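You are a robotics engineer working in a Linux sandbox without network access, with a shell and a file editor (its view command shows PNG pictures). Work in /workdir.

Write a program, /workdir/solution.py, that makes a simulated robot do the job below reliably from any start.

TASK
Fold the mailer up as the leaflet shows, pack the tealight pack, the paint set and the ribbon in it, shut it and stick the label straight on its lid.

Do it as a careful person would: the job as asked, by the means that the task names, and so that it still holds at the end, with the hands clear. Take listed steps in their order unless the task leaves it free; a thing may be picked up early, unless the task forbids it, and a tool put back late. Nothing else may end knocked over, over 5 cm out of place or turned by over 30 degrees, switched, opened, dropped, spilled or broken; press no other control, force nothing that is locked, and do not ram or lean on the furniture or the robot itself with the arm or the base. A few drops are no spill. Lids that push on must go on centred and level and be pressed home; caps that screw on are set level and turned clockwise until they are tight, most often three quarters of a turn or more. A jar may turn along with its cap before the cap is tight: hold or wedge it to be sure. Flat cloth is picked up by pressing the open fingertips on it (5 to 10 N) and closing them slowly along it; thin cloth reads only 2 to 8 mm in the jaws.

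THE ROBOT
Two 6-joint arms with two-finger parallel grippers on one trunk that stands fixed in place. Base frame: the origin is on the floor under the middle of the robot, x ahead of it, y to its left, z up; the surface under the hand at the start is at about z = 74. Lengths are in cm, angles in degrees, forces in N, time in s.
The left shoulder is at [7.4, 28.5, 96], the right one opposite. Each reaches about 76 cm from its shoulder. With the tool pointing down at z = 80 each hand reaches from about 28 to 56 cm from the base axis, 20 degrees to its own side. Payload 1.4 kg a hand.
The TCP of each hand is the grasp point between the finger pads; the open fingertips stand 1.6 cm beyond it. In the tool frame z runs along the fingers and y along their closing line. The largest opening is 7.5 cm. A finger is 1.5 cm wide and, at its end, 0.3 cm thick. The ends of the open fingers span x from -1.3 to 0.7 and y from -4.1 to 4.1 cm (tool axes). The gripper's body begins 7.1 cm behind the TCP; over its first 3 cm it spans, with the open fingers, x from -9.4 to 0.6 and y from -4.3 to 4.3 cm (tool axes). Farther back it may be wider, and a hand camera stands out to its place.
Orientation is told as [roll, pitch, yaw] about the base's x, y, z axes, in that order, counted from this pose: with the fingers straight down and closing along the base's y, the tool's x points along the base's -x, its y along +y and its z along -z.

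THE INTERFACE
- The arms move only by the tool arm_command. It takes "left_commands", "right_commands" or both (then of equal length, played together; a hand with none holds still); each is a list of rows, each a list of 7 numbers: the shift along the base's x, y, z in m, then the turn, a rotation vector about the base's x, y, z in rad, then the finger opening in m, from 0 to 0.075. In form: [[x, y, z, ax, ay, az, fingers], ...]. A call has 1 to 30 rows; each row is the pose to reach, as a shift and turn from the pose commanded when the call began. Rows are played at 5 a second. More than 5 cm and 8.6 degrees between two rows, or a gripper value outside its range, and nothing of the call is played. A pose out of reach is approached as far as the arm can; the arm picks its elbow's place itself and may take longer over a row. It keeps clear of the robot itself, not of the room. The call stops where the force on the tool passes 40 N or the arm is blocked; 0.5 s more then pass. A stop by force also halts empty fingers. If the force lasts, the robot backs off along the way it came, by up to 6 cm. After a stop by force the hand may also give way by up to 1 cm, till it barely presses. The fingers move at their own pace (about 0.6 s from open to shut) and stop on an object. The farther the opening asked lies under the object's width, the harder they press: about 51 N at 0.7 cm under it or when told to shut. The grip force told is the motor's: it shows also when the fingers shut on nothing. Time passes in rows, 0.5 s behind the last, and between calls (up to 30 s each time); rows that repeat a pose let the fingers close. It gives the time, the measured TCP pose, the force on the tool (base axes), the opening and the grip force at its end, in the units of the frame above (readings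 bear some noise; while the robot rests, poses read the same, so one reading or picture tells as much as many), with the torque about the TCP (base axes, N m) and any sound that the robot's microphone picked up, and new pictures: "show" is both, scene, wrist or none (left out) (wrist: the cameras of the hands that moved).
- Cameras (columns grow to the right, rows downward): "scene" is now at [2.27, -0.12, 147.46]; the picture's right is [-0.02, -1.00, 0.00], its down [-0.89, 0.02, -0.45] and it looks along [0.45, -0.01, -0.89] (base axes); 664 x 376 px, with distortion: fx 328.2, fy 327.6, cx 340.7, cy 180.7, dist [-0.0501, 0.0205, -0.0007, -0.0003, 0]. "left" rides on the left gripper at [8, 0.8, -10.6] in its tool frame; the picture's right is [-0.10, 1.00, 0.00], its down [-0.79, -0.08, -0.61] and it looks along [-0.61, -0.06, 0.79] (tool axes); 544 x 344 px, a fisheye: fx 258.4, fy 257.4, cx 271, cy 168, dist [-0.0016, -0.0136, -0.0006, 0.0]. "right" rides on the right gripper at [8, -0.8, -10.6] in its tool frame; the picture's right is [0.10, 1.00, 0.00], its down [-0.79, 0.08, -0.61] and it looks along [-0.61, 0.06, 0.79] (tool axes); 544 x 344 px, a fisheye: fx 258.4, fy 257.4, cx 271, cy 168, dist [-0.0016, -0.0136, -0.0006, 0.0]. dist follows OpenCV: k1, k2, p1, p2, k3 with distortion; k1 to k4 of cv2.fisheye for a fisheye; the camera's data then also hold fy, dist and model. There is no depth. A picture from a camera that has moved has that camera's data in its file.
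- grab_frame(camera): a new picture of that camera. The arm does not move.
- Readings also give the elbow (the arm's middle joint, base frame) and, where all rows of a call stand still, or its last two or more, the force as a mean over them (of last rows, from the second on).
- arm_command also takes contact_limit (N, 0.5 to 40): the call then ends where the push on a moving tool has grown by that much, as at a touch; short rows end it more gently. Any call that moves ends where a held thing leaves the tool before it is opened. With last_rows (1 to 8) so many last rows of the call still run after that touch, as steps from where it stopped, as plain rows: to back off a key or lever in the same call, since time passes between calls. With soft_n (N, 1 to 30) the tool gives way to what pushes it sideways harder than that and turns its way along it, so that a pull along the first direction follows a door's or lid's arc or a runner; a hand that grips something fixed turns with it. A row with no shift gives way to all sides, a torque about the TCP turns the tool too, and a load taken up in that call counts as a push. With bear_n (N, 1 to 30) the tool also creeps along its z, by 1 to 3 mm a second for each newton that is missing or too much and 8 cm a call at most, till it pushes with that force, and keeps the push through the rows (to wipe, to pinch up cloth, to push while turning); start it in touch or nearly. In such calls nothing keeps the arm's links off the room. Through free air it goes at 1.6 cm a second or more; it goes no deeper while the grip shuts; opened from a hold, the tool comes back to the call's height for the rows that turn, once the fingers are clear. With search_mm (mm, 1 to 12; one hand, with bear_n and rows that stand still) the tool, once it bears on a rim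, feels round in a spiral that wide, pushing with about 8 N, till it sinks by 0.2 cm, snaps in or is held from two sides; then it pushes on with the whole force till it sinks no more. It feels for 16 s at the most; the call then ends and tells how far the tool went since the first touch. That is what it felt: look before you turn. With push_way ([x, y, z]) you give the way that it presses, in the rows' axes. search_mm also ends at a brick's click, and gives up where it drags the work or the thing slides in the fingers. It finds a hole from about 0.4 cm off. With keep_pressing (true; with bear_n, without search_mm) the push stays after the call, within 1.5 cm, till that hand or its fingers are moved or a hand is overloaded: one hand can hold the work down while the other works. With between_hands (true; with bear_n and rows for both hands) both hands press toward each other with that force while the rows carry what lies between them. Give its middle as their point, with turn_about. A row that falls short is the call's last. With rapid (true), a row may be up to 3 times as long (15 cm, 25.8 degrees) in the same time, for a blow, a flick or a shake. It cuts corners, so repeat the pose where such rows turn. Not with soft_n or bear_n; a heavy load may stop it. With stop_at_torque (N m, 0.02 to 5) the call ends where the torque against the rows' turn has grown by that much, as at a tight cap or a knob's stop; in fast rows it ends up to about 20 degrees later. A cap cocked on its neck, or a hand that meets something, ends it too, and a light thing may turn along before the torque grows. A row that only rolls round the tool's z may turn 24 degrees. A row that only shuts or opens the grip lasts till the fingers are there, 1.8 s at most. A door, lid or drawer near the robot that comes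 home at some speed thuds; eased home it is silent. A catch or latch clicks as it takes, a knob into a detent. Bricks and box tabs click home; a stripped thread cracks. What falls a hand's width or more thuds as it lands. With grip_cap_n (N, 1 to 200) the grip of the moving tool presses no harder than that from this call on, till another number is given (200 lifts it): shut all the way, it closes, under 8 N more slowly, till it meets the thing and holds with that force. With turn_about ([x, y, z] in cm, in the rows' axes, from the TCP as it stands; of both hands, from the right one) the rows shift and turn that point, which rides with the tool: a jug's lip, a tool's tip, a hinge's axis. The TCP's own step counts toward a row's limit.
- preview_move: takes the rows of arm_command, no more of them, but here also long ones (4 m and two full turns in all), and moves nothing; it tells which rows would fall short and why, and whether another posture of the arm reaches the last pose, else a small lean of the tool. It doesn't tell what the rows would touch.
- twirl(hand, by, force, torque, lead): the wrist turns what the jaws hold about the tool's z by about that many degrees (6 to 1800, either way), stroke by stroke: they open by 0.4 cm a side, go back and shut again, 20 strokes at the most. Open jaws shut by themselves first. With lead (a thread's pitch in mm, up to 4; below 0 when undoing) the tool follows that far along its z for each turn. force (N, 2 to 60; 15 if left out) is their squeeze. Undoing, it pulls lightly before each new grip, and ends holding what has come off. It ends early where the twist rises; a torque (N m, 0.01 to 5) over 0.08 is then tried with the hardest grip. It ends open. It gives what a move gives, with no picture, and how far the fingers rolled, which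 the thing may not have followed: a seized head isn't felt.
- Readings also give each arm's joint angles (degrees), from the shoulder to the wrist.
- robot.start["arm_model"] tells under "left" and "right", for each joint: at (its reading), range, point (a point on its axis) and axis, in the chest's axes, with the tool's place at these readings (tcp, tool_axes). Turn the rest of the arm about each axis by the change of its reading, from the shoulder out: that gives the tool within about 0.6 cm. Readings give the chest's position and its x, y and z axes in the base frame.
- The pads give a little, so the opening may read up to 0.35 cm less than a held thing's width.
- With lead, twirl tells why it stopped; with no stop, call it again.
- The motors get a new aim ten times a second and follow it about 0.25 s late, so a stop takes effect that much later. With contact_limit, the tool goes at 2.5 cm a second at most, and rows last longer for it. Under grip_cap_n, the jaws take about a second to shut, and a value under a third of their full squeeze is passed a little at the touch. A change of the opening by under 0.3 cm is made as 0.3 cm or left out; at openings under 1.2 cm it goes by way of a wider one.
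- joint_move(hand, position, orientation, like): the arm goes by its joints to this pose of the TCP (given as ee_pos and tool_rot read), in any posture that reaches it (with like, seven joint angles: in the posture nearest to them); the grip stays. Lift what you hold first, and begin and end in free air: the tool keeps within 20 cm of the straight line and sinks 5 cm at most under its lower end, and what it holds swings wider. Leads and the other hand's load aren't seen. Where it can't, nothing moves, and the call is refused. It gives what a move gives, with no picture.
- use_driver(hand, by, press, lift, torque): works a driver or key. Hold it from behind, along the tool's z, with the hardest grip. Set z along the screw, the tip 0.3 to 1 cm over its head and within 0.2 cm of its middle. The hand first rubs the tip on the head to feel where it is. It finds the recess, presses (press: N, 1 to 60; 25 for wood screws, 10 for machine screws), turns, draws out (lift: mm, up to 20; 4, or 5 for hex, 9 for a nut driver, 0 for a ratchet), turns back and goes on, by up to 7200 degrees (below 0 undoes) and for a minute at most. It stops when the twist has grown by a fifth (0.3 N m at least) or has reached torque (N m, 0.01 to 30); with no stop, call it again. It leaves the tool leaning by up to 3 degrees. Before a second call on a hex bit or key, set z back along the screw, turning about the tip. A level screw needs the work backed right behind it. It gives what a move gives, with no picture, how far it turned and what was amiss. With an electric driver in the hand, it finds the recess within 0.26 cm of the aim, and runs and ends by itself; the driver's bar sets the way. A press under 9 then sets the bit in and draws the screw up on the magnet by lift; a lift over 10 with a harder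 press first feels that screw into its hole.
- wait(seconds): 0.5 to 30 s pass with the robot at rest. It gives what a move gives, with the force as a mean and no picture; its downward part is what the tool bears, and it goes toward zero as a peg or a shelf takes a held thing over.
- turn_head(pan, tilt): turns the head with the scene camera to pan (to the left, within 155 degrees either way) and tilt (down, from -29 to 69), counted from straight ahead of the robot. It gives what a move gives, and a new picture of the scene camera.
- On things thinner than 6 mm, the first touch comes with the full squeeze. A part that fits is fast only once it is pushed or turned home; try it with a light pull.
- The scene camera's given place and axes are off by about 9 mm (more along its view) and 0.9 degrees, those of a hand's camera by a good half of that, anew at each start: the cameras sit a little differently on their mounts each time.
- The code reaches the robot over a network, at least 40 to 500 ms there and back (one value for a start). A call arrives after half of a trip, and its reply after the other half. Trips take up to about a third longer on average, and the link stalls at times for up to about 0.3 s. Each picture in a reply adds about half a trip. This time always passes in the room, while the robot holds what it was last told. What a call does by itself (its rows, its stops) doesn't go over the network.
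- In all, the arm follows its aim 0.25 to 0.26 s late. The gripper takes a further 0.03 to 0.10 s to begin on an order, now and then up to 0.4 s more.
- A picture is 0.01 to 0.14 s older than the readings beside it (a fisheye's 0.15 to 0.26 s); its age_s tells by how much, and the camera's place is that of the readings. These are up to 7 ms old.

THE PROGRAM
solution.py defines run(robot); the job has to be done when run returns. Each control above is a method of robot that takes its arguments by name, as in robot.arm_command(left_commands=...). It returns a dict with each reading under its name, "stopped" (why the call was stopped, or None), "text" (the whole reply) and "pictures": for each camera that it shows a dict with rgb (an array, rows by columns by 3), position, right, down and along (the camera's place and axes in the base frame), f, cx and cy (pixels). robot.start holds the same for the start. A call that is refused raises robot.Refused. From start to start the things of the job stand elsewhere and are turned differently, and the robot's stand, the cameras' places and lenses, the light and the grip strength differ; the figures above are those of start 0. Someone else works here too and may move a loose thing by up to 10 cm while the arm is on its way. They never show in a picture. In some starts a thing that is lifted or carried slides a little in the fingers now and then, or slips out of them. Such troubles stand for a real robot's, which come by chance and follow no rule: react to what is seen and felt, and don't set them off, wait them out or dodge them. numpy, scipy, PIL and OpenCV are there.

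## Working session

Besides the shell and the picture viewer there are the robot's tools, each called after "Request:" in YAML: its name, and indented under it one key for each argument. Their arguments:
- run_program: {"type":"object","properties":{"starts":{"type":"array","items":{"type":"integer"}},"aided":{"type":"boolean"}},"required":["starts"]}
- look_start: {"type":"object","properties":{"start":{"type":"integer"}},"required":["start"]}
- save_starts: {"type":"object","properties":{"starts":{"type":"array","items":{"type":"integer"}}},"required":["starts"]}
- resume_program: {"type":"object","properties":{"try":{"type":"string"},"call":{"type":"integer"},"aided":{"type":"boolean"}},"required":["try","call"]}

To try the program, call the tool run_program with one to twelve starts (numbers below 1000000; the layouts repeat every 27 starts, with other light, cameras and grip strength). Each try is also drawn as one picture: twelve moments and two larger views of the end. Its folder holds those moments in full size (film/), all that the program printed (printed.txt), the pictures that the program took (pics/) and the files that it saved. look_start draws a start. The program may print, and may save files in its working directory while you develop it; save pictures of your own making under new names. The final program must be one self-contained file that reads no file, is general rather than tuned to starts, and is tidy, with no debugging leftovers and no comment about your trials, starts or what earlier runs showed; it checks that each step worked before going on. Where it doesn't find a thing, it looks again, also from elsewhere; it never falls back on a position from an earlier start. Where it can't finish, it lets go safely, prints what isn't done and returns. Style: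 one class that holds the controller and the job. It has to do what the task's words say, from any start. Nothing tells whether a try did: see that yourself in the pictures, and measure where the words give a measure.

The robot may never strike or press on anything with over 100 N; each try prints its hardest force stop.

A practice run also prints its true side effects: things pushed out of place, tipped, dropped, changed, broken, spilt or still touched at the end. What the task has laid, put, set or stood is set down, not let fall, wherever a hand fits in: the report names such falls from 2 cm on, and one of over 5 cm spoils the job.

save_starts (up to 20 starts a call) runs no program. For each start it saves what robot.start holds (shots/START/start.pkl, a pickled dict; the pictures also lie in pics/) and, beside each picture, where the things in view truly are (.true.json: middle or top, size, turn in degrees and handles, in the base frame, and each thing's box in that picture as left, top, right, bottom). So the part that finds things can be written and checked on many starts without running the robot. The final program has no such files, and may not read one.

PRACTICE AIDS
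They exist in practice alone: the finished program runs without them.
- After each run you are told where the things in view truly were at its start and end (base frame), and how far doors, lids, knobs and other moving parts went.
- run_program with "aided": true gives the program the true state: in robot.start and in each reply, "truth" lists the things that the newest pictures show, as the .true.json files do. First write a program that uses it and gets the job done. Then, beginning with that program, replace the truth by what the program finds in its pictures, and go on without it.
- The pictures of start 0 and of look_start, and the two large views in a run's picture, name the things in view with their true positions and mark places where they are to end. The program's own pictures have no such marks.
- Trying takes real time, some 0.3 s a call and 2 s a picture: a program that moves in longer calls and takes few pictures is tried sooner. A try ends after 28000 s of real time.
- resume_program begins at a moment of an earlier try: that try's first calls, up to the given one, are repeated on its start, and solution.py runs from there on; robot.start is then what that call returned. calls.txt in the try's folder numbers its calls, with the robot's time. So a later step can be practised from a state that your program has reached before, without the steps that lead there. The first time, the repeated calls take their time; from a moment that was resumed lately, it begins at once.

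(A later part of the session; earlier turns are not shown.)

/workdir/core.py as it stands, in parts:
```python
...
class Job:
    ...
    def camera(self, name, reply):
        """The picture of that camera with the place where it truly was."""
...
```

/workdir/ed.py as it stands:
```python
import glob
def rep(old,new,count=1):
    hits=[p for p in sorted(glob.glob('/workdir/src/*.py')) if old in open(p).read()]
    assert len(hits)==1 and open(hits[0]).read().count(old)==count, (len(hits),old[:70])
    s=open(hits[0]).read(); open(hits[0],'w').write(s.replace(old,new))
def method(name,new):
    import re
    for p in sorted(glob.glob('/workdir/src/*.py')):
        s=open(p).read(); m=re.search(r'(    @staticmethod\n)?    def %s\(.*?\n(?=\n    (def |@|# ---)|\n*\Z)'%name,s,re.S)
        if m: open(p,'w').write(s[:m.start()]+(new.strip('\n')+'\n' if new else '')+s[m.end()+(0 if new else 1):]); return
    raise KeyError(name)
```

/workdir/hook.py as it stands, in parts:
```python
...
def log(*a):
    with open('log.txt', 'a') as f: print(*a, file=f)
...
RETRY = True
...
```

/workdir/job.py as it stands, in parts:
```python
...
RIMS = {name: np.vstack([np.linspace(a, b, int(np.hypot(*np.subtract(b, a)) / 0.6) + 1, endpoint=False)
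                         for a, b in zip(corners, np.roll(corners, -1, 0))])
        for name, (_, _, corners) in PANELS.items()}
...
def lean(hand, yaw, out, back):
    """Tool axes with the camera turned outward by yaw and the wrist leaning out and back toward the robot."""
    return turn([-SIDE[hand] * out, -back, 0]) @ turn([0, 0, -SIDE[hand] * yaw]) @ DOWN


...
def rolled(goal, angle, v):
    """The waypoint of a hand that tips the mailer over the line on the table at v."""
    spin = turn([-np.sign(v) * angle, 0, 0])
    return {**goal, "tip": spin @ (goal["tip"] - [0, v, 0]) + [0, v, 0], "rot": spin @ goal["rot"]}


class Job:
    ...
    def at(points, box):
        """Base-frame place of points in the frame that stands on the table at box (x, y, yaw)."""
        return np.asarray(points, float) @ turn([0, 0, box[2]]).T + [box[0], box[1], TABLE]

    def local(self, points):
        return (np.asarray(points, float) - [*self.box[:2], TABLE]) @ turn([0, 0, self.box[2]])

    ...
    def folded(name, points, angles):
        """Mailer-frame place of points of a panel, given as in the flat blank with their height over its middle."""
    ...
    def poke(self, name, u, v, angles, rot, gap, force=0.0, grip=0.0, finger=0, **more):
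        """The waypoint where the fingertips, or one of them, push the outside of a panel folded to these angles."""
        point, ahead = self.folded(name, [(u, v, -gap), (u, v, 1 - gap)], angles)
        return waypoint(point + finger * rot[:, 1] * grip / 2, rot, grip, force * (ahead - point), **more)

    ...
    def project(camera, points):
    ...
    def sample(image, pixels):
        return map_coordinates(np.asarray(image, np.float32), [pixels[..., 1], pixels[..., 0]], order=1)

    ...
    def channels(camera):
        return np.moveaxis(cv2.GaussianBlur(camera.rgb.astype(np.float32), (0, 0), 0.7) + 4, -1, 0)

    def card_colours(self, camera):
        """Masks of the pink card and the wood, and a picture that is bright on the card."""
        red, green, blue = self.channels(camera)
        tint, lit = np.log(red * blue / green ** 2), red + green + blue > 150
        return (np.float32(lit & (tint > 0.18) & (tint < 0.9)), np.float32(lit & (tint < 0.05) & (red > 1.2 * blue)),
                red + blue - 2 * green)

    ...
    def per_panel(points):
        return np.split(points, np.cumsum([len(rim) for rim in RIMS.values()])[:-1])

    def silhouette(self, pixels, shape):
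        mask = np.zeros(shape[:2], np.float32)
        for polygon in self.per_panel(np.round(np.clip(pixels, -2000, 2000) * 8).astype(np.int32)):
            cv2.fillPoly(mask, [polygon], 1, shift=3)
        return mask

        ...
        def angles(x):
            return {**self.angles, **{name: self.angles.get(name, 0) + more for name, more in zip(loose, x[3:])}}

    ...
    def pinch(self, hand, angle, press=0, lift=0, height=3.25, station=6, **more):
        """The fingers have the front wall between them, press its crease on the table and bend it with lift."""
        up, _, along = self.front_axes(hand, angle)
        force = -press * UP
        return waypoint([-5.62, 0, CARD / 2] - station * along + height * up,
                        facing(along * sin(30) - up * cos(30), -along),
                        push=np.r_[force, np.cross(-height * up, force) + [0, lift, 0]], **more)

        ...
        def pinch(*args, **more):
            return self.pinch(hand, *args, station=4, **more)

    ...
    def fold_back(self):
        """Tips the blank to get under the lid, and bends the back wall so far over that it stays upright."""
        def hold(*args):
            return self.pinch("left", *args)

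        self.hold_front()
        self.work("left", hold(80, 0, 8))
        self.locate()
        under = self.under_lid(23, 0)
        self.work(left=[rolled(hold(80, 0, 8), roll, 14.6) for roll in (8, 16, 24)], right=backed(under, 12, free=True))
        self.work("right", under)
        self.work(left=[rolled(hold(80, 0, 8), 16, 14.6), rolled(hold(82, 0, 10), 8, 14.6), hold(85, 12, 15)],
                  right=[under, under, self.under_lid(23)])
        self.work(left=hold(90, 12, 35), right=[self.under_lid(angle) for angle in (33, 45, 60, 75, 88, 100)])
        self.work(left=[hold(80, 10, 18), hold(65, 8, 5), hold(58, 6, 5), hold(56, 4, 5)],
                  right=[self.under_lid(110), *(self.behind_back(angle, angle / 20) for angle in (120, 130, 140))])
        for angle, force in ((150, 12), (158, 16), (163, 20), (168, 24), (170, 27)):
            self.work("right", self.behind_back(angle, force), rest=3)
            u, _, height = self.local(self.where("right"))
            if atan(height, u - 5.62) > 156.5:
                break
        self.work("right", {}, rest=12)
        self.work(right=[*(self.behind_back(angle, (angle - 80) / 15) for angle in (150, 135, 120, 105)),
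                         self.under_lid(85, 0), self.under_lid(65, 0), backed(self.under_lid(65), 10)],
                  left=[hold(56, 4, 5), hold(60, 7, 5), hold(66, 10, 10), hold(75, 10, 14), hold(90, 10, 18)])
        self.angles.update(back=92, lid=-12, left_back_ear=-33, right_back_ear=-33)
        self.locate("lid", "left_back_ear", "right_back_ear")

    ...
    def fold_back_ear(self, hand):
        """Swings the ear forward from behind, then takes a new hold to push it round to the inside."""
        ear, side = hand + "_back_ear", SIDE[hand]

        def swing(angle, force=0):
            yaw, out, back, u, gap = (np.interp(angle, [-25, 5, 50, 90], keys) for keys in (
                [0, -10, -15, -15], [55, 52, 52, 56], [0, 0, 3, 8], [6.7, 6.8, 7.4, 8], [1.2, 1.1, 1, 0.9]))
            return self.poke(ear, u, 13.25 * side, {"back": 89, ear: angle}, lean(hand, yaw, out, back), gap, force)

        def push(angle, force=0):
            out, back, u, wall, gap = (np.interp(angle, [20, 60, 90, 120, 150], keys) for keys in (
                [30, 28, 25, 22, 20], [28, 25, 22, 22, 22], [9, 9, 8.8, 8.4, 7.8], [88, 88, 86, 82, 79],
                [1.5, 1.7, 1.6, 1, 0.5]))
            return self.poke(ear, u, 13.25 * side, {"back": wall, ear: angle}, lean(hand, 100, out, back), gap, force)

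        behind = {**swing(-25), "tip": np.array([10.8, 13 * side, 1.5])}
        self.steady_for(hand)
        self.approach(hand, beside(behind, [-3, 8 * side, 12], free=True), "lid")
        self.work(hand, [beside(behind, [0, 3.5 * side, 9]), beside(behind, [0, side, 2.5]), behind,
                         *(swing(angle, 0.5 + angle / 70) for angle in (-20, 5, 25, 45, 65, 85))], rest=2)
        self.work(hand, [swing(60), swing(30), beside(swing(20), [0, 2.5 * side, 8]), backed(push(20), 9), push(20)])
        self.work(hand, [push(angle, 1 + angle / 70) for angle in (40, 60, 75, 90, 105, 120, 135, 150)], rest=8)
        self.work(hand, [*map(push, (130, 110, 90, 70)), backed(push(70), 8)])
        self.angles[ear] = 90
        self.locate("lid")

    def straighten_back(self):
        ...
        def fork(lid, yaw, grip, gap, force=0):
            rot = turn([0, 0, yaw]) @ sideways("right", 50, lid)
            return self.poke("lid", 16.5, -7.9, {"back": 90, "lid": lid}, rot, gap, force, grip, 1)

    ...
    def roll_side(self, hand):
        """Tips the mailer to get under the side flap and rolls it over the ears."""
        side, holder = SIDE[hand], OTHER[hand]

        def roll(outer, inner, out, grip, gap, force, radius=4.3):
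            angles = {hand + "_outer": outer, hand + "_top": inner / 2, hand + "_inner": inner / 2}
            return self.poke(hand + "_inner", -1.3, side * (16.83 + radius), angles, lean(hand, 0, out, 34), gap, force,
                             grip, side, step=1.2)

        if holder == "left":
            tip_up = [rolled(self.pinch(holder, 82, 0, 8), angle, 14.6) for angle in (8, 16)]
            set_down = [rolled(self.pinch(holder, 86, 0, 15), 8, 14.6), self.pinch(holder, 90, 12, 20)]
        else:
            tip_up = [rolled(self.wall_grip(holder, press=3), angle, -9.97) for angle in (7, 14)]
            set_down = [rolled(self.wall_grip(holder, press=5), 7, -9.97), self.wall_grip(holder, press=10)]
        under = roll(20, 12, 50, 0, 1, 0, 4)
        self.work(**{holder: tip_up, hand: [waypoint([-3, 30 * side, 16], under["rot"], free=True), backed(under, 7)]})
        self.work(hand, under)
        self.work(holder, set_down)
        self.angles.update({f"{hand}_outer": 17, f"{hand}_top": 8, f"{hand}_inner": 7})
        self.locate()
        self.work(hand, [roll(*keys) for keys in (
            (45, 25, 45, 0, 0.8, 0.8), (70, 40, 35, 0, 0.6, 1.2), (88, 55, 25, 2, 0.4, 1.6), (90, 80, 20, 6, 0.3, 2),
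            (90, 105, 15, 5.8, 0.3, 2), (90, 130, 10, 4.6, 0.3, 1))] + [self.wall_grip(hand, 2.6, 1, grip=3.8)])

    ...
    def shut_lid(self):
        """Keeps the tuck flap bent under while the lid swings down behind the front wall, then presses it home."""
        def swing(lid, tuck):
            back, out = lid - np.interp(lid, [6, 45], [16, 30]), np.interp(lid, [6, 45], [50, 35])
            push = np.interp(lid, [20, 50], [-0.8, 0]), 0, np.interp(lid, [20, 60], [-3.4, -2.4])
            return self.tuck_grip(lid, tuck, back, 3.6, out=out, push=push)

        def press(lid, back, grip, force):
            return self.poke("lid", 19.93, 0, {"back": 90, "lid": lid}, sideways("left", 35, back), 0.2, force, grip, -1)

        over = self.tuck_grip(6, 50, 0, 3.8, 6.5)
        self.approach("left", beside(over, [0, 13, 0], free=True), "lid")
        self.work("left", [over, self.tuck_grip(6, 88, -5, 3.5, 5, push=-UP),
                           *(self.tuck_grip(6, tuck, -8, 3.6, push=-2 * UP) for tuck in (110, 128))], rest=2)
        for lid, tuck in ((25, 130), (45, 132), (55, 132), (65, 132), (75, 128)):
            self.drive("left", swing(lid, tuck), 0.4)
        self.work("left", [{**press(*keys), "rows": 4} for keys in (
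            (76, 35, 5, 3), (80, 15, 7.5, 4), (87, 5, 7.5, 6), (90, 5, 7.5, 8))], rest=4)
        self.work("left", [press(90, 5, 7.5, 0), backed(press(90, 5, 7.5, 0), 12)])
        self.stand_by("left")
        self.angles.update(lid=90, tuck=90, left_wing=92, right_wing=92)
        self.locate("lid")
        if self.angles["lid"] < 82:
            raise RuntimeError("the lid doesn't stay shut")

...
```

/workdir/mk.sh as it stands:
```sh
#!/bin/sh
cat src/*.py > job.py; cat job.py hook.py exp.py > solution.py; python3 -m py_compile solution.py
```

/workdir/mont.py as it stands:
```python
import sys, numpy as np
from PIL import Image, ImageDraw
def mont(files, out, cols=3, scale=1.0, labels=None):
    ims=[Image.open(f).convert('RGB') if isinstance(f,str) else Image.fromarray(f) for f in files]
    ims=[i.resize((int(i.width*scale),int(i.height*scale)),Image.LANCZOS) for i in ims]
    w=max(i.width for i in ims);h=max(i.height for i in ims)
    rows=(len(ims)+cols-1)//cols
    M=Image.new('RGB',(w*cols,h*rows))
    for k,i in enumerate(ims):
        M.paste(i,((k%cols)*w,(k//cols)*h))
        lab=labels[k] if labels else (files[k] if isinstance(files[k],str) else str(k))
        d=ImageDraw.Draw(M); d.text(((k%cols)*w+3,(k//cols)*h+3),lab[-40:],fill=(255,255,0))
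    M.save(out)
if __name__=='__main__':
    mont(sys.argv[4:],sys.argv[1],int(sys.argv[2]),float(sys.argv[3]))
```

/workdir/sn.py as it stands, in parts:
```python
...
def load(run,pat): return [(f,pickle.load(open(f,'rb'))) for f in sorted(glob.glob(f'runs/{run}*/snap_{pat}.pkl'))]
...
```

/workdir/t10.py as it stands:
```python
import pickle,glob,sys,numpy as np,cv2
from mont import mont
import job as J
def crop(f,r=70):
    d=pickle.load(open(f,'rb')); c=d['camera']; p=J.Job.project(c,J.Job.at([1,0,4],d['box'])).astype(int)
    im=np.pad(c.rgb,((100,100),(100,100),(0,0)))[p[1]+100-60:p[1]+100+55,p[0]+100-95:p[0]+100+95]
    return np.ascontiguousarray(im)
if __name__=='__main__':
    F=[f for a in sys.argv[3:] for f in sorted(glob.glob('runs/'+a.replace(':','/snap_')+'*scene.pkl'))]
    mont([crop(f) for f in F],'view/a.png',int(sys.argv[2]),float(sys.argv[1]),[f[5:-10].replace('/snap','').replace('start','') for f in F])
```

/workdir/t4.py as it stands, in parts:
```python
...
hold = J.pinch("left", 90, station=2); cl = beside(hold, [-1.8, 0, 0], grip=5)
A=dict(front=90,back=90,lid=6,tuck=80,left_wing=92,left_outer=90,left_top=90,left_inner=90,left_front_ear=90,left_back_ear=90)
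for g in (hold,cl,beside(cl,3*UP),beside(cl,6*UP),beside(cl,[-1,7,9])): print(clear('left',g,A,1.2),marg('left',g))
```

```bash
cd /workdir; python3 - <<'E'
from ed import *
rep('''return self.poke("lid", 16.5, -7.9, {"back": 90, "lid": lid}, rot, gap, force, grip, 1)''','''return self.poke("lid", 16.5, -7.9, {"back": 83, "lid": lid}, rot, gap, force, grip, 1)''')
rep('''rolled(self.pinch(holder, 86, 0, 15), 8, 14.6), self.pinch(holder, 90, 12, 20)]''','''rolled(self.pinch(holder, 86, 0, 15), 8, 14.6), self.pinch(holder, 87, 12, 18)]''')
rep('''            return self.poke(ear, u, 13.25 * side, {"back": 89, ear: angle}, lean(hand, yaw, out, back), gap, force)
''','''            return self.poke(ear, u, v * side, {"back": 89, ear: angle}, lean(hand, yaw, out, back), gap, force)
''')
rep('''            yaw, out, back, u, gap = (np.interp(angle, [-25, 5, 50, 90], keys) for keys in (
                [0, -10, -15, -15], [55, 52, 52, 56], [0, 0, 3, 8], [6.7, 6.8, 7.4, 8], [1.2, 1.1, 1, 0.9]))
''','''            yaw, out, back, u, v, gap = (np.interp(angle, [-25, 5, 50, 90], keys) for keys in (
                [0, -10, -15, -15], [55, 52, 52, 56], [0, 0, 3, 8], [7.1, 7.1, 7.5, 8], [11.9, 12.4, 13.1, 13.25],
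                [1.2, 1.1, 1, 0.9]))
''')
rep('''np.array([10.8, 13 * side, 1.5])''','''np.array([10.8, 12 * side, 1.7])''')
E
cat > exp.py <<'E'
RESUME=('101_*','straight'); UNTIL='change'; RETRY=False
E
./mk.sh
```

```text
(no output)
```

Request:
resume_program:
  try: "101_start0"
  call: 237
  aided: true

```text
start 0: the program ran to its end; ended at 427 s after 35 calls; force stops 0; side effects: parcel front is still touched; picture: runs/105_start0/film.png
truly, at the start (base frame, cm): mailer middle [35.5, 4.3, 74.1], turned -86.0 degrees; tealight pack middle [34.2, -44.4, 75.9], turned -28.0 degrees; mailer inside top [35.9, 4.3, 74.3], turned -86.0 degrees; paint set middle [38.8, -36.7, 75.9], turned -35.0 degrees; ribbon middle [43.3, -28.9, 75.8], turned -31.0 degrees; label middle [44.5, 41.0, 81.5], turned -90.0 degrees; mailer front wall middle [26.8, 3.7, 74.1], turned to 0.0 degrees (shut 90.0, open 0.0); mailer left front ear middle [26.1, 15.7, 74.1], turned to -0.0 degrees (shut 90.0, open 0.0); mailer right front ear middle [27.7, -8.3, 74.1], turned to -0.0 degrees (shut 90.0, open 0.0); mailer right inner wall middle [36.8, -15.6, 74.1], turned to 0.0 degrees (shut 90.0, open 0.0); mailer right wall top middle [36.6, -12.2, 74.1], turned to 0.0 degrees (shut 90.0, open 0.0); mailer left outer wall middle [34.6, 17.2, 74.1], turned to -0.0 degrees (shut 90.0, open 0.0); mailer right outer wall middle [36.4, -8.7, 74.1], turned to -0.0 degrees (shut 90.0, open 0.0); mailer back wall middle [44.3, 4.9, 74.1], turned to -0.0 degrees (shut 90.0, open 0.0); mailer left wall top middle [34.4, 20.7, 74.1], turned to 0.0 degrees (shut 90.0, open 0.0); project board middle [38.8, -36.7, 74.4], turned -31.0 degrees
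truly, at the end (base frame, cm): mailer middle [39.7, 4.9, 74.2], turned -89.0 degrees; tealight pack middle [34.2, -44.4, 75.9], turned -28.0 degrees; mailer inside top [40.1, 4.9, 74.3], turned -89.0 degrees; paint set middle [38.8, -36.7, 75.9], turned -35.0 degrees; ribbon middle [43.3, -28.9, 75.8], turned -31.0 degrees; label middle [44.5, 41.0, 81.5], turned -90.0 degrees; mailer right wall top middle [39.8, -4.7, 80.5], turned to 90.1 degrees (shut 90.0, open 0.0); mailer left front ear middle [33.8, 16.8, 77.2], turned to -0.5 degrees (shut 90.0, open 0.0); mailer front wall middle [33.9, 4.8, 77.3], turned to 88.9 degrees (shut 90.0, open 0.0); mailer right inner wall middle [39.8, -4.3, 77.4], turned to 89.2 degrees (shut 90.0, open 0.0); mailer right outer wall middle [39.8, -5.0, 77.3], turned to 89.6 degrees (shut 90.0, open 0.0); mailer right front ear middle [36.6, -4.7, 77.2], turned to 89.5 degrees (shut 90.0, open 0.0); mailer right back ear middle [42.9, -4.6, 77.1], turned to 89.5 degrees (shut 90.0, open 0.0); mailer right lid wing middle [46.9, -6.1, 85.8], turned to -6.3 degrees (shut 90.0, open 0.0); mailer left outer wall middle [39.5, 17.9, 74.2], turned to 0.6 degrees (shut 90.0, open 0.0); mailer left wall top middle [39.4, 21.3, 74.2], turned to 1.3 degrees (shut 90.0, open 0.0)
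truly, parts that move: mailer front wall turns from 90 (shut) to 0 (open) degrees: 0 at the start, 0 to 117.1 on the way, 88.9 at the end; mailer left front ear turns from 90 (shut) to 0 (open) degrees: -0 at the start, -0.5 to -0 on the way, -0.5 at the end; mailer right front ear turns from 90 (shut) to 0 (open) degrees: -0 at the start, -0 to 169.9 on the way, 89.5 at the end; mailer right inner wall turns from 90 (shut) to 0 (open) degrees: 0 at the start, 0 to 109.6 on the way, 89.2 at the end; mailer right wall top turns from 90 (shut) to 0 (open) degrees: 0 at the start, 0 to 97.7 on the way, 90.1 at the end; mailer left outer wall turns from 90 (shut) to 0 (open) degrees: -0 at the start, -0 to 2.6 on the way, 0.6 at the end; mailer right outer wall turns from 90 (shut) to 0 (open) degrees: -0 at the start, -0 to 90.4 on the way, 89.6 at the end; mailer back wall turns from 90 (shut) to 0 (open) degrees: -0 at the start, -0.2 to 162.6 on the way, 91.1 at the end
```

```bash
cd /workdir; cut -c1-170 runs/105*/log.txt
```

```text
resumed /workdir/runs/101_start0/ck_straight.pkl
== straight call 237 t=370 cpu=1 [39.91  4.46  0.2 ] lbe=-43 B=82 L=-17 F=90 rbe=93 rfe=95
[240] hold_front:996   | d[-0.0,-0.2,-0] L[-5.8,6.0,3.2]F[0,-1,12]g0.2/51
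[242] straighten_back:1110  rw=-16 L=-10 T=2 B=92 | d[0.1,-0.2,-0] R[6.2,-8.2,11.0]F[-2,-1,0]g0.8/1
[244] straighten_back:1112  rw=-6 | d[0.1,-0.2,-0] R[7.9,-18.0,12.6]F[-1,0,0]g5.5/0
    fit 2 moved [ 0.02 -0.04  0.24] err [-0.03  0.14  0.27] {'lid': -12} 210 0
== rside call 245 t=383 cpu=2 [39.95  4.44  0.38] lbe=-43 B=92 L=-10 F=90 rbe=93 rfe=95 rw=-6
[248] hold_front:996   | d[0.0,-0.1,-0] L[-5.8,6.1,3.2]F[1,0,12]g0.2/51
[250] roll_side:1137  F=82 lo=3 lt=9 li=3 | d[0.4,0.5,1] tilt14 L[-5.7,7.0,5.6]F[0,0,3]g0.2/51 R[-5.0,-25.3,7.1]F[0,0,0]g0.0/39
[252] roll_side:1138   | d[0.4,0.5,1] tilt14 R[-1.2,-20.4,3.9]F[0,0,1]g0.0/39
[254] roll_side:1139  ri=7 rt=8 F=90 lo=1 ro=14 lt=1 | d[-0.9,0.8,1] L[-6.9,6.7,3.2]F[0,4,18]g0.2/51
    fit 2 moved [-0.88  0.84  0.62] err [-0.02  0.08 -0.26] {} 176 1
[257] roll_side:1142  ri=46 rfe=91 ro=89 rt=98 rbe=91 | d[0.0,-0.1,0] R[-0.3,-8.3,3.0]F[-1,0,2]g3.8/0
[259] press_tabs:1154  ri=54 | d[0.0,-0.1,0] R[2.4,-8.4,2.4]F[0,2,0]g3.5/1
[261] press_tabs:1155  ri=110 rt=71 | d[0.3,-0.1,0] R[2.8,-9.5,2.5]F[-1,0,2]g0.8/50
[263] press_tabs:1158  ri=100 rt=80 | d[0.3,-0.1,0] R[2.8,-9.6,2.3]F[-4,-3,8]g0.9/6 heard: click, click
[265] press_tabs:1162   | d[0.3,-0.1,0] R[2.8,-9.5,2.3]F[-1,0,1]g0.9/5
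[267] press_tabs:1164   | d[0.3,-0.1,0] R[2.7,-9.6,2.3]F[0,0,0]g2.0/0
[269] press_tabs:1165  ri=90 rt=90 | d[0.3,-0.1,0] R[2.1,-10.0,1.0]F[-4,-3,28]g2.1/1
[271] press_tabs:1166   | d[0.3,-0.1,0] R[-0.2,-9.3,9.0]F[0,0,0]g3.1/0
    fit 2 moved [-0.03  0.09 -0.38] err [-0.35  0.17 -0.65] {'lid': -16} 87 3
== change call 272 t=426 cpu=2 [39.04  5.37  0.61] li=3 ri=89 lbe=-43 rt=90 B=91 L=-10 F=89 rbe=90 ro=90 rfe=90 rw=-6
```

```bash
cd /workdir; python3 - <<'E'
from ed import *
rep('''self.pinch(holder, 87, 12, 18)]''','''self.pinch(holder, 86, 12, 18)]''')
E
./mk.sh; cat > t12.py <<'E'
import pickle,glob,sys,numpy as np,cv2
from job import *
def strength(j,camera,name,angle):
    red, green, blue = j.channels(camera)
    pale = np.log(green / red)
    rim = RIMS[name]; 
    pts = j.folded(name, np.c_[rim, np.zeros(len(rim))], {**j.angles, name: angle})
    top = pts[(pts[:, 2] > 4.8) & (abs(rim[:, 1]) > 10.2)]
    px = j.project(camera, j.at(top, j.box))
    way = (px[-1] - px[0]); way = way[::-1] * [1, -1] / np.linalg.norm(way)
    prof = j.sample(pale, px[:, None] + np.arange(-4, 4.1, .5)[:, None] * way).mean(0)
    return (prof[5:-5] - np.maximum(prof[:-10], prof[10:])).max()
rows=[]
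for f in sorted(glob.glob('runs/09[2-9]*/snap_*scene.pkl')+glob.glob('runs/10[01]*/snap_*scene.pkl')):
    d=pickle.load(open(f,'rb'))
    if d['box'] is None or 'known' not in d: continue
    k=d['known']; j=Job.__new__(Job); j.box=d['box']; j.angles=dict(d['angles'])
    for name,s in (('right_front_ear','rfe'),('right_back_ear','rbe'),('left_front_ear','lfe'),('left_back_ear','lbe')):
        wall='front' if 'front' in name else 'back'
        if j.angles.get(wall,0)<80 or k.get(s[0]+'o',0)>5: continue
        if s[0]=='l' and k.get('ro',0)<80: continue
        rows.append((s,k.get(s,0)>70,round(float(max(strength(j,d['camera'],name,a) for a in range(78,109,5))),3),f[5:-10].replace('/snap','')))
for s in ('rfe','rbe','lfe','lbe'):
    for up in (0,1):
        r=sorted([x for x in rows if x[0]==s and x[1]==up],key=lambda x:x[2])
        print(s,up,len(r),[x[2] for x in r][::max(1,len(r)//12)],[(x[2],x[3]) for x in (r[:3] if up else r[-3:])])
E
python3 t12.py
```

```text
rfe 0 24 [-0.019, -0.0, 0.001, 0.003, 0.004, 0.004, 0.006, 0.006, 0.007, 0.008, 0.009, 0.014] [(0.013, '101_start9_124_bend_front'), (0.014, '101_start9_149_hold_front'), (0.018, '092_start9_140_carry_blank')]
rfe 1 65 [-0.016, 0.01, 0.021, 0.043, 0.06, 0.074, 0.082, 0.087, 0.096, 0.1, 0.109, 0.118, 0.127] [(-0.016, '101_start2_304_go'), (0.004, '101_start2_297_roll_side'), (0.008, '101_start2_354_relocate')]
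rbe 0 40 [-0.026, -0.004, -0.003, -0.001, -0.0, 0.003, 0.007, 0.008, 0.01, 0.011, 0.013, 0.014, 0.017, 0.021] [(0.018, '101_start0_220_fold_back'), (0.02, '101_start2_287_straighten_back'), (0.021, '092_start9_173_fold_back')]
rbe 1 14 [0.112, 0.116, 0.119, 0.12, 0.126, 0.128, 0.129, 0.131, 0.134, 0.139, 0.141, 0.143, 0.148, 0.16] [(0.112, '092_start9_192_straighten_back'), (0.116, '101_start9_226_hold_front'), (0.119, '092_start9_187_fold_back_ear')]
lfe 0 11 [0.0, 0.002, 0.002, 0.002, 0.003, 0.004, 0.007, 0.007, 0.012, 0.025, 0.03] [(0.012, '101_start0_300_go'), (0.025, '101_start9_280_go'), (0.03, '096_start9_215_run')]
lfe 1 4 [0.026, 0.028, 0.032, 0.057] [(0.026, '101_start14_359_fold_back_ear'), (0.028, '101_start14_360_hold_tray'), (0.032, '101_start14_343_hold_tray')]
lbe 0 13 [-0.012, -0.009, -0.008, -0.007, -0.006, -0.005, -0.005, -0.004, -0.003, -0.002, 0.015, 0.024, 0.036] [(0.015, '101_start14_299_fold_side'), (0.024, '101_start0_300_go'), (0.036, '101_start9_280_go')]
lbe 1 2 [0.064, 0.067] [(0.064, '101_start14_360_hold_tray'), (0.067, '101_start14_359_fold_back_ear')]
```

```bash
cd /workdir; python3 t10.py 3 3 101_start14:333 101_start14:343 101_start14:359 101_start2:208 101_start0:192 101_start14:217
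```

```text
(no output)
```

View /workdir/view/a.png

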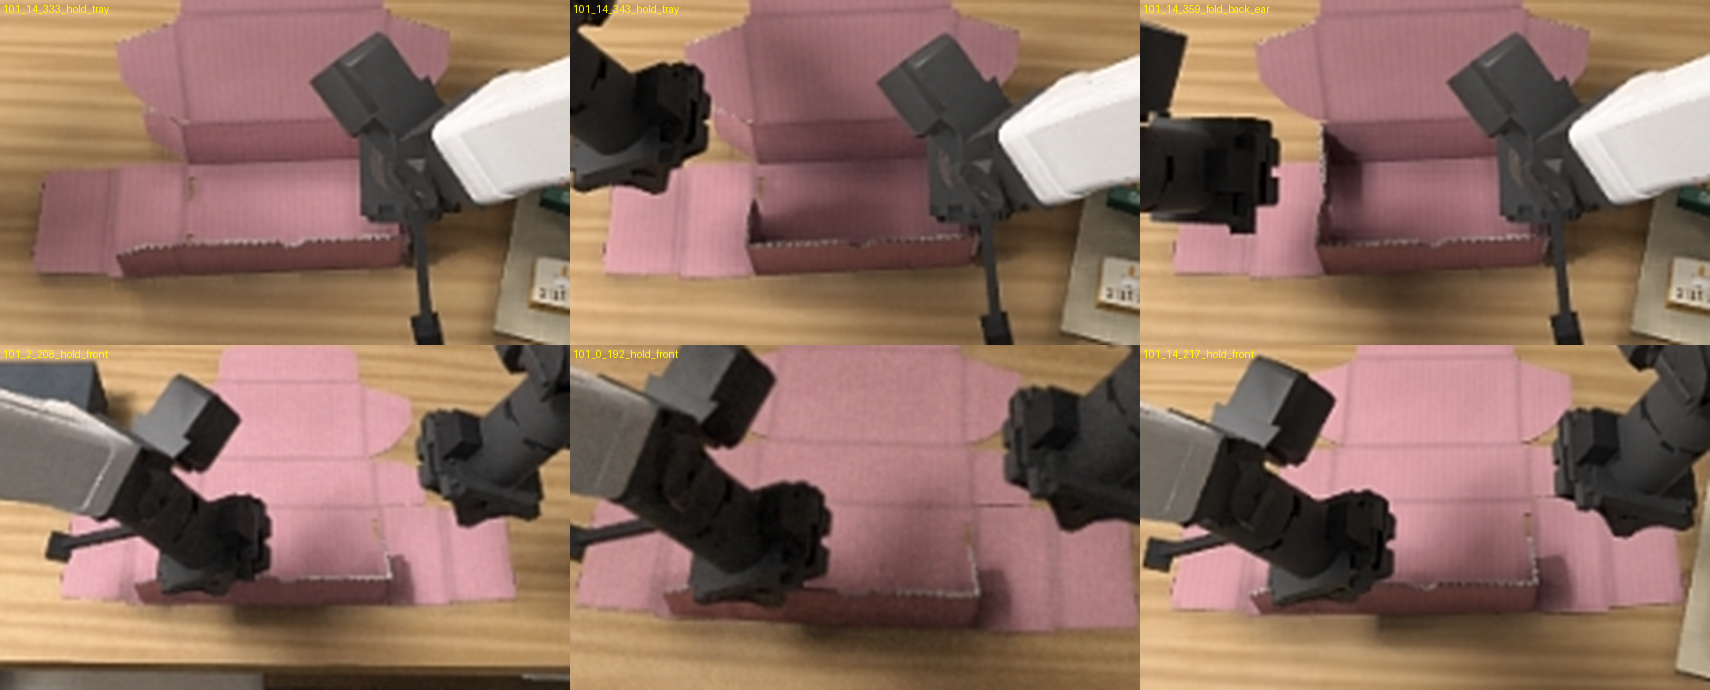

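```bash
cd /workdir; cat > t12.py <<'E'
import pickle,glob,sys,numpy as np,cv2
from job import *
def evid(j,camera,name):
    red, green, _ = j.channels(camera); pink, wood, _ = j.card_colours(camera)
    pale = cv2.morphologyEx(np.log(green / red), cv2.MORPH_TOPHAT, np.ones((5, 5))) * cv2.morphologyEx(pink, cv2.MORPH_CLOSE, np.ones((5,5)))
    pale = cv2.GaussianBlur(pale,(0,0),0.8)
    out=[]
    for angle in ANG:
        rims = j.rims({**j.angles, name: angle}, j.local(camera.position))
        pixels = j.project(camera, j.at(rims, j.box)); i=list(RIMS).index(name)
        rim, z = j.per_panel(pixels)[i], j.per_panel(rims)[i][:,2]
        free = (abs(RIMS[name][:,1]) > abs(RIMS[name][0,1]) + 1) & (z > 4)
        out.append(((j.silhouette(pixels, pink.shape) * (pink - wood)).sum(), j.sample(pale, rim[free]).mean()))
    return np.array(out)
ANG=np.arange(-40,111,7.5)
rows=[]
for f in sorted(glob.glob('runs/09[2-9]*/snap_*scene.pkl')+glob.glob('runs/10[0-5]*/snap_*scene.pkl')+glob.glob('runs/08[0-9]*/snap_*scene.pkl')):
    d=pickle.load(open(f,'rb'))
    if d['box'] is None or 'known' not in d or any(x in f for x in ('relocate','_go_','_run_','roll_side','102_')): continue
    k=d['known']; j=Job.__new__(Job); j.box=d['box']; j.angles=dict(d['angles'])
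    for name,s in (('right_front_ear','rfe'),('right_back_ear','rbe'),('left_front_ear','lfe'),('left_back_ear','lbe'),('left_wing','lw'),('right_wing','rw')):
        wall='front' if 'front' in name else 'back'
        if 'ear' in name:
            if j.angles.get(wall,0)<80 or k.get(s[0]+'o',0)>5: continue
            if s[0]=='l' and k.get('ro',0)<80: continue
        elif k.get('lo',0)<80 or k.get('L',0)>20 or abs(j.angles.get('lid',0))>40: continue
        e=evid(j,d['camera'],name); up=ANG>70
        rows.append((s,k.get(s,0)>70,round(float(e[up,0].max()-e[~up,0].max())),round(float(e[up,1].max()-e[~up,1].max()),3),f[5:-10].replace('/snap',''),ANG[(e@[1/1500,1]).argmax()]))
for s in ('rfe','rbe','lfe','lbe','lw','rw'):
    for up in (0,1):
        r=[x for x in rows if x[0]==s and x[1]==up]
        if r: print(s,up,len(r),'area',np.percentile([x[2] for x in r],[0,10,50,90,100]),'edge',np.percentile([x[3] for x in r],[0,10,50,90,100]).round(3),[x[2:] for x in r if (x[5]>65)!=up][:4])
E
python3 t12.py
```

```text
rfe 0 24 area [-34.   -8.6   0.    0.    0. ] edge [-0.04  -0.039 -0.028 -0.012  0.002] [(0, 0.002, '101_start14_169_bend_front', np.float64(87.5))]
rfe 1 62 area [-77. -18.   0.   0.   0.] edge [-0.001  0.025  0.062  0.098  0.112] [(-77, 0.013, '092_start9_173_fold_back', np.float64(-40.0)), (-65, 0.029, '101_start2_250_hold_front', np.float64(-25.0)), (-18, 0.005, '101_start2_339_hold_front', np.float64(-10.0)), (-18, 0.005, '101_start2_340_hold_front', np.float64(-10.0))]
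rbe 0 33 area [-124.  -107.   -75.   -56.4  -20. ] edge [-0.032 -0.02   0.002  0.009  0.014] []
rbe 1 18 area [ 3.   6.4 18.5 26.  26. ] edge [0.046 0.052 0.06  0.066 0.069] []
lfe 0 11 area [-44.   0.   0.   0.   0.] edge [-0.06  -0.058 -0.04  -0.018 -0.016] []
lfe 1 4 area [0. 0. 0. 0. 0.] edge [0.016 0.017 0.021 0.035 0.04 ] []
lbe 0 13 area [-91.  -79.8 -57.  -15.8 -12. ] edge [-0.012 -0.01   0.002  0.01   0.012] []
lbe 1 2 area [27.  27.1 27.5 27.9 28. ] edge [0.009 0.009 0.011 0.013 0.013] []
lw 0 92 area [-338.  -335.  -324.5 -261.     0. ] edge [0.    0.002 0.003 0.004 0.008] []
lw 1 5 area [  0.    0.8 191.  245.6 254. ] edge [0.    0.    0.002 0.013 0.015] [(0, 0.0, '081_start5_305_hold_front', np.float64(-40.0))]
rw 0 94 area [-315.  -312.  -296.5 -270.2   10. ] edge [-0.001  0.001  0.003  0.004  0.018] [(1, 0.011, '081_start5_305_hold_front', np.float64(72.5)), (10, 0.018, '081_start5_307_hold_front', np.float64(80.0))]
rw 1 3 area [149.  162.8 218.  250.  258. ] edge [0.011 0.011 0.012 0.018 0.02 ] []
```

```bash
cd /workdir; grep -l "shut_lid" runs/*/log.txt | tr '\n' ' '; echo; for f in $(grep -l "shut_lid" runs/*/log.txt | tail -4 | head -3); do echo $f; grep shut_lid $f | tail -5 | cut -c1-150; done; ls runs/08*/snap*{shut,stick}*scene* runs/09*/snap*{shut,stick}*scene* runs/101*/snap*{shut,stick}*scene* 2>/dev/null | tr '\n' ' '
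```

```text
runs/084_start5/log.txt runs/101_start14/log.txt 
runs/084_start5/log.txt
[337] shut_lid:1278  L=65 | d[0.1,-0.0,0] L[-2.3,-0.3,8.6]F[-1,0,3]g3.4/2
[338] shut_lid:1278  T=127 L=74 | d[0.1,-0.0,0] L[-2.7,-0.2,7.3]F[0,0,4]g3.7/1
[339] shut_lid:1279  T=88 L=91 | d[-1.3,0.3,2] L[-5.9,0.2,6.0]F[-1,1,12]g7.5/0
[340] shut_lid:1281   | d[-1.3,0.3,2] L[-6.9,6.6,16.3]F[0,0,-1]g7.5/0
[341] shut_lid:1282   | d[-1.3,0.3,2] L[-2.9,27.9,17.0]F[1,0,1]g0.0/46
runs/101_start14/log.txt
[792] shut_lid:1424  T=128 L=63 lw=-7 | d[0.4,-0.3,0] L[-2.1,-0.4,8.9]F[-1,0,5]g3.5/4
[794] shut_lid:1424  T=126 L=73 li=85 lw=-14 | d[0.4,-0.2,0] L[-2.5,-0.4,7.5]F[0,0,3]g3.6/4
[796] shut_lid:1425  T=91 F=89 L=89 lw=-25 | d[-0.8,0.1,1] L[-5.4,-0.0,6.3]F[-2,2,10]g7.5/0
[798] shut_lid:1427  lw=-10 T=104 L=66 | d[-1.0,0.4,2] L[-7.2,6.9,16.1]F[-1,0,0]g7.5/0
[800] shut_lid:1428   | d[-1.0,0.4,2] L[-2.9,28.1,16.9]F[-1,0,0]g0.0/43
runs/084_start5/snap_328_shut_lid_scene.pkl runs/084_start5/snap_342_shut_lid_scene.pkl runs/085_start5/snap_362_stick_label_scene.pkl runs/085_start5/snap_364_stick_label_scene.pkl runs/085_start5/snap_383_stick_label_scene.pkl runs/085_start5/snap_384_stick_label_scene.pkl runs/086_start5/snap_367_stick_label_scene.pkl runs/086_start5/snap_369_stick_label_scene.pkl runs/086_start5/snap_389_stick_label_scene.pkl runs/086_start5/snap_390_stick_label_scene.pkl runs/101_start14/snap_753_shut_lid_scene.pkl runs/101_start14/snap_756_shut_lid_scene.pkl runs/101_start14/snap_801_shut_lid_scene.pkl runs/101_start14/snap_842_stick_label_scene.pkl runs/101_start14/snap_845_stick_label_scene.pkl runs/101_start14/snap_884_stick_label_scene.pkl runs/101_start14/snap_885_stick_label_scene.pkl 
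```

```bash
cd /workdir; python3 t10.py 3 3 084_start5:342 085_start5:383 101_start14:801 101_start14:884 084_start5:328 101_start14:756
```

```text
(no output)
```

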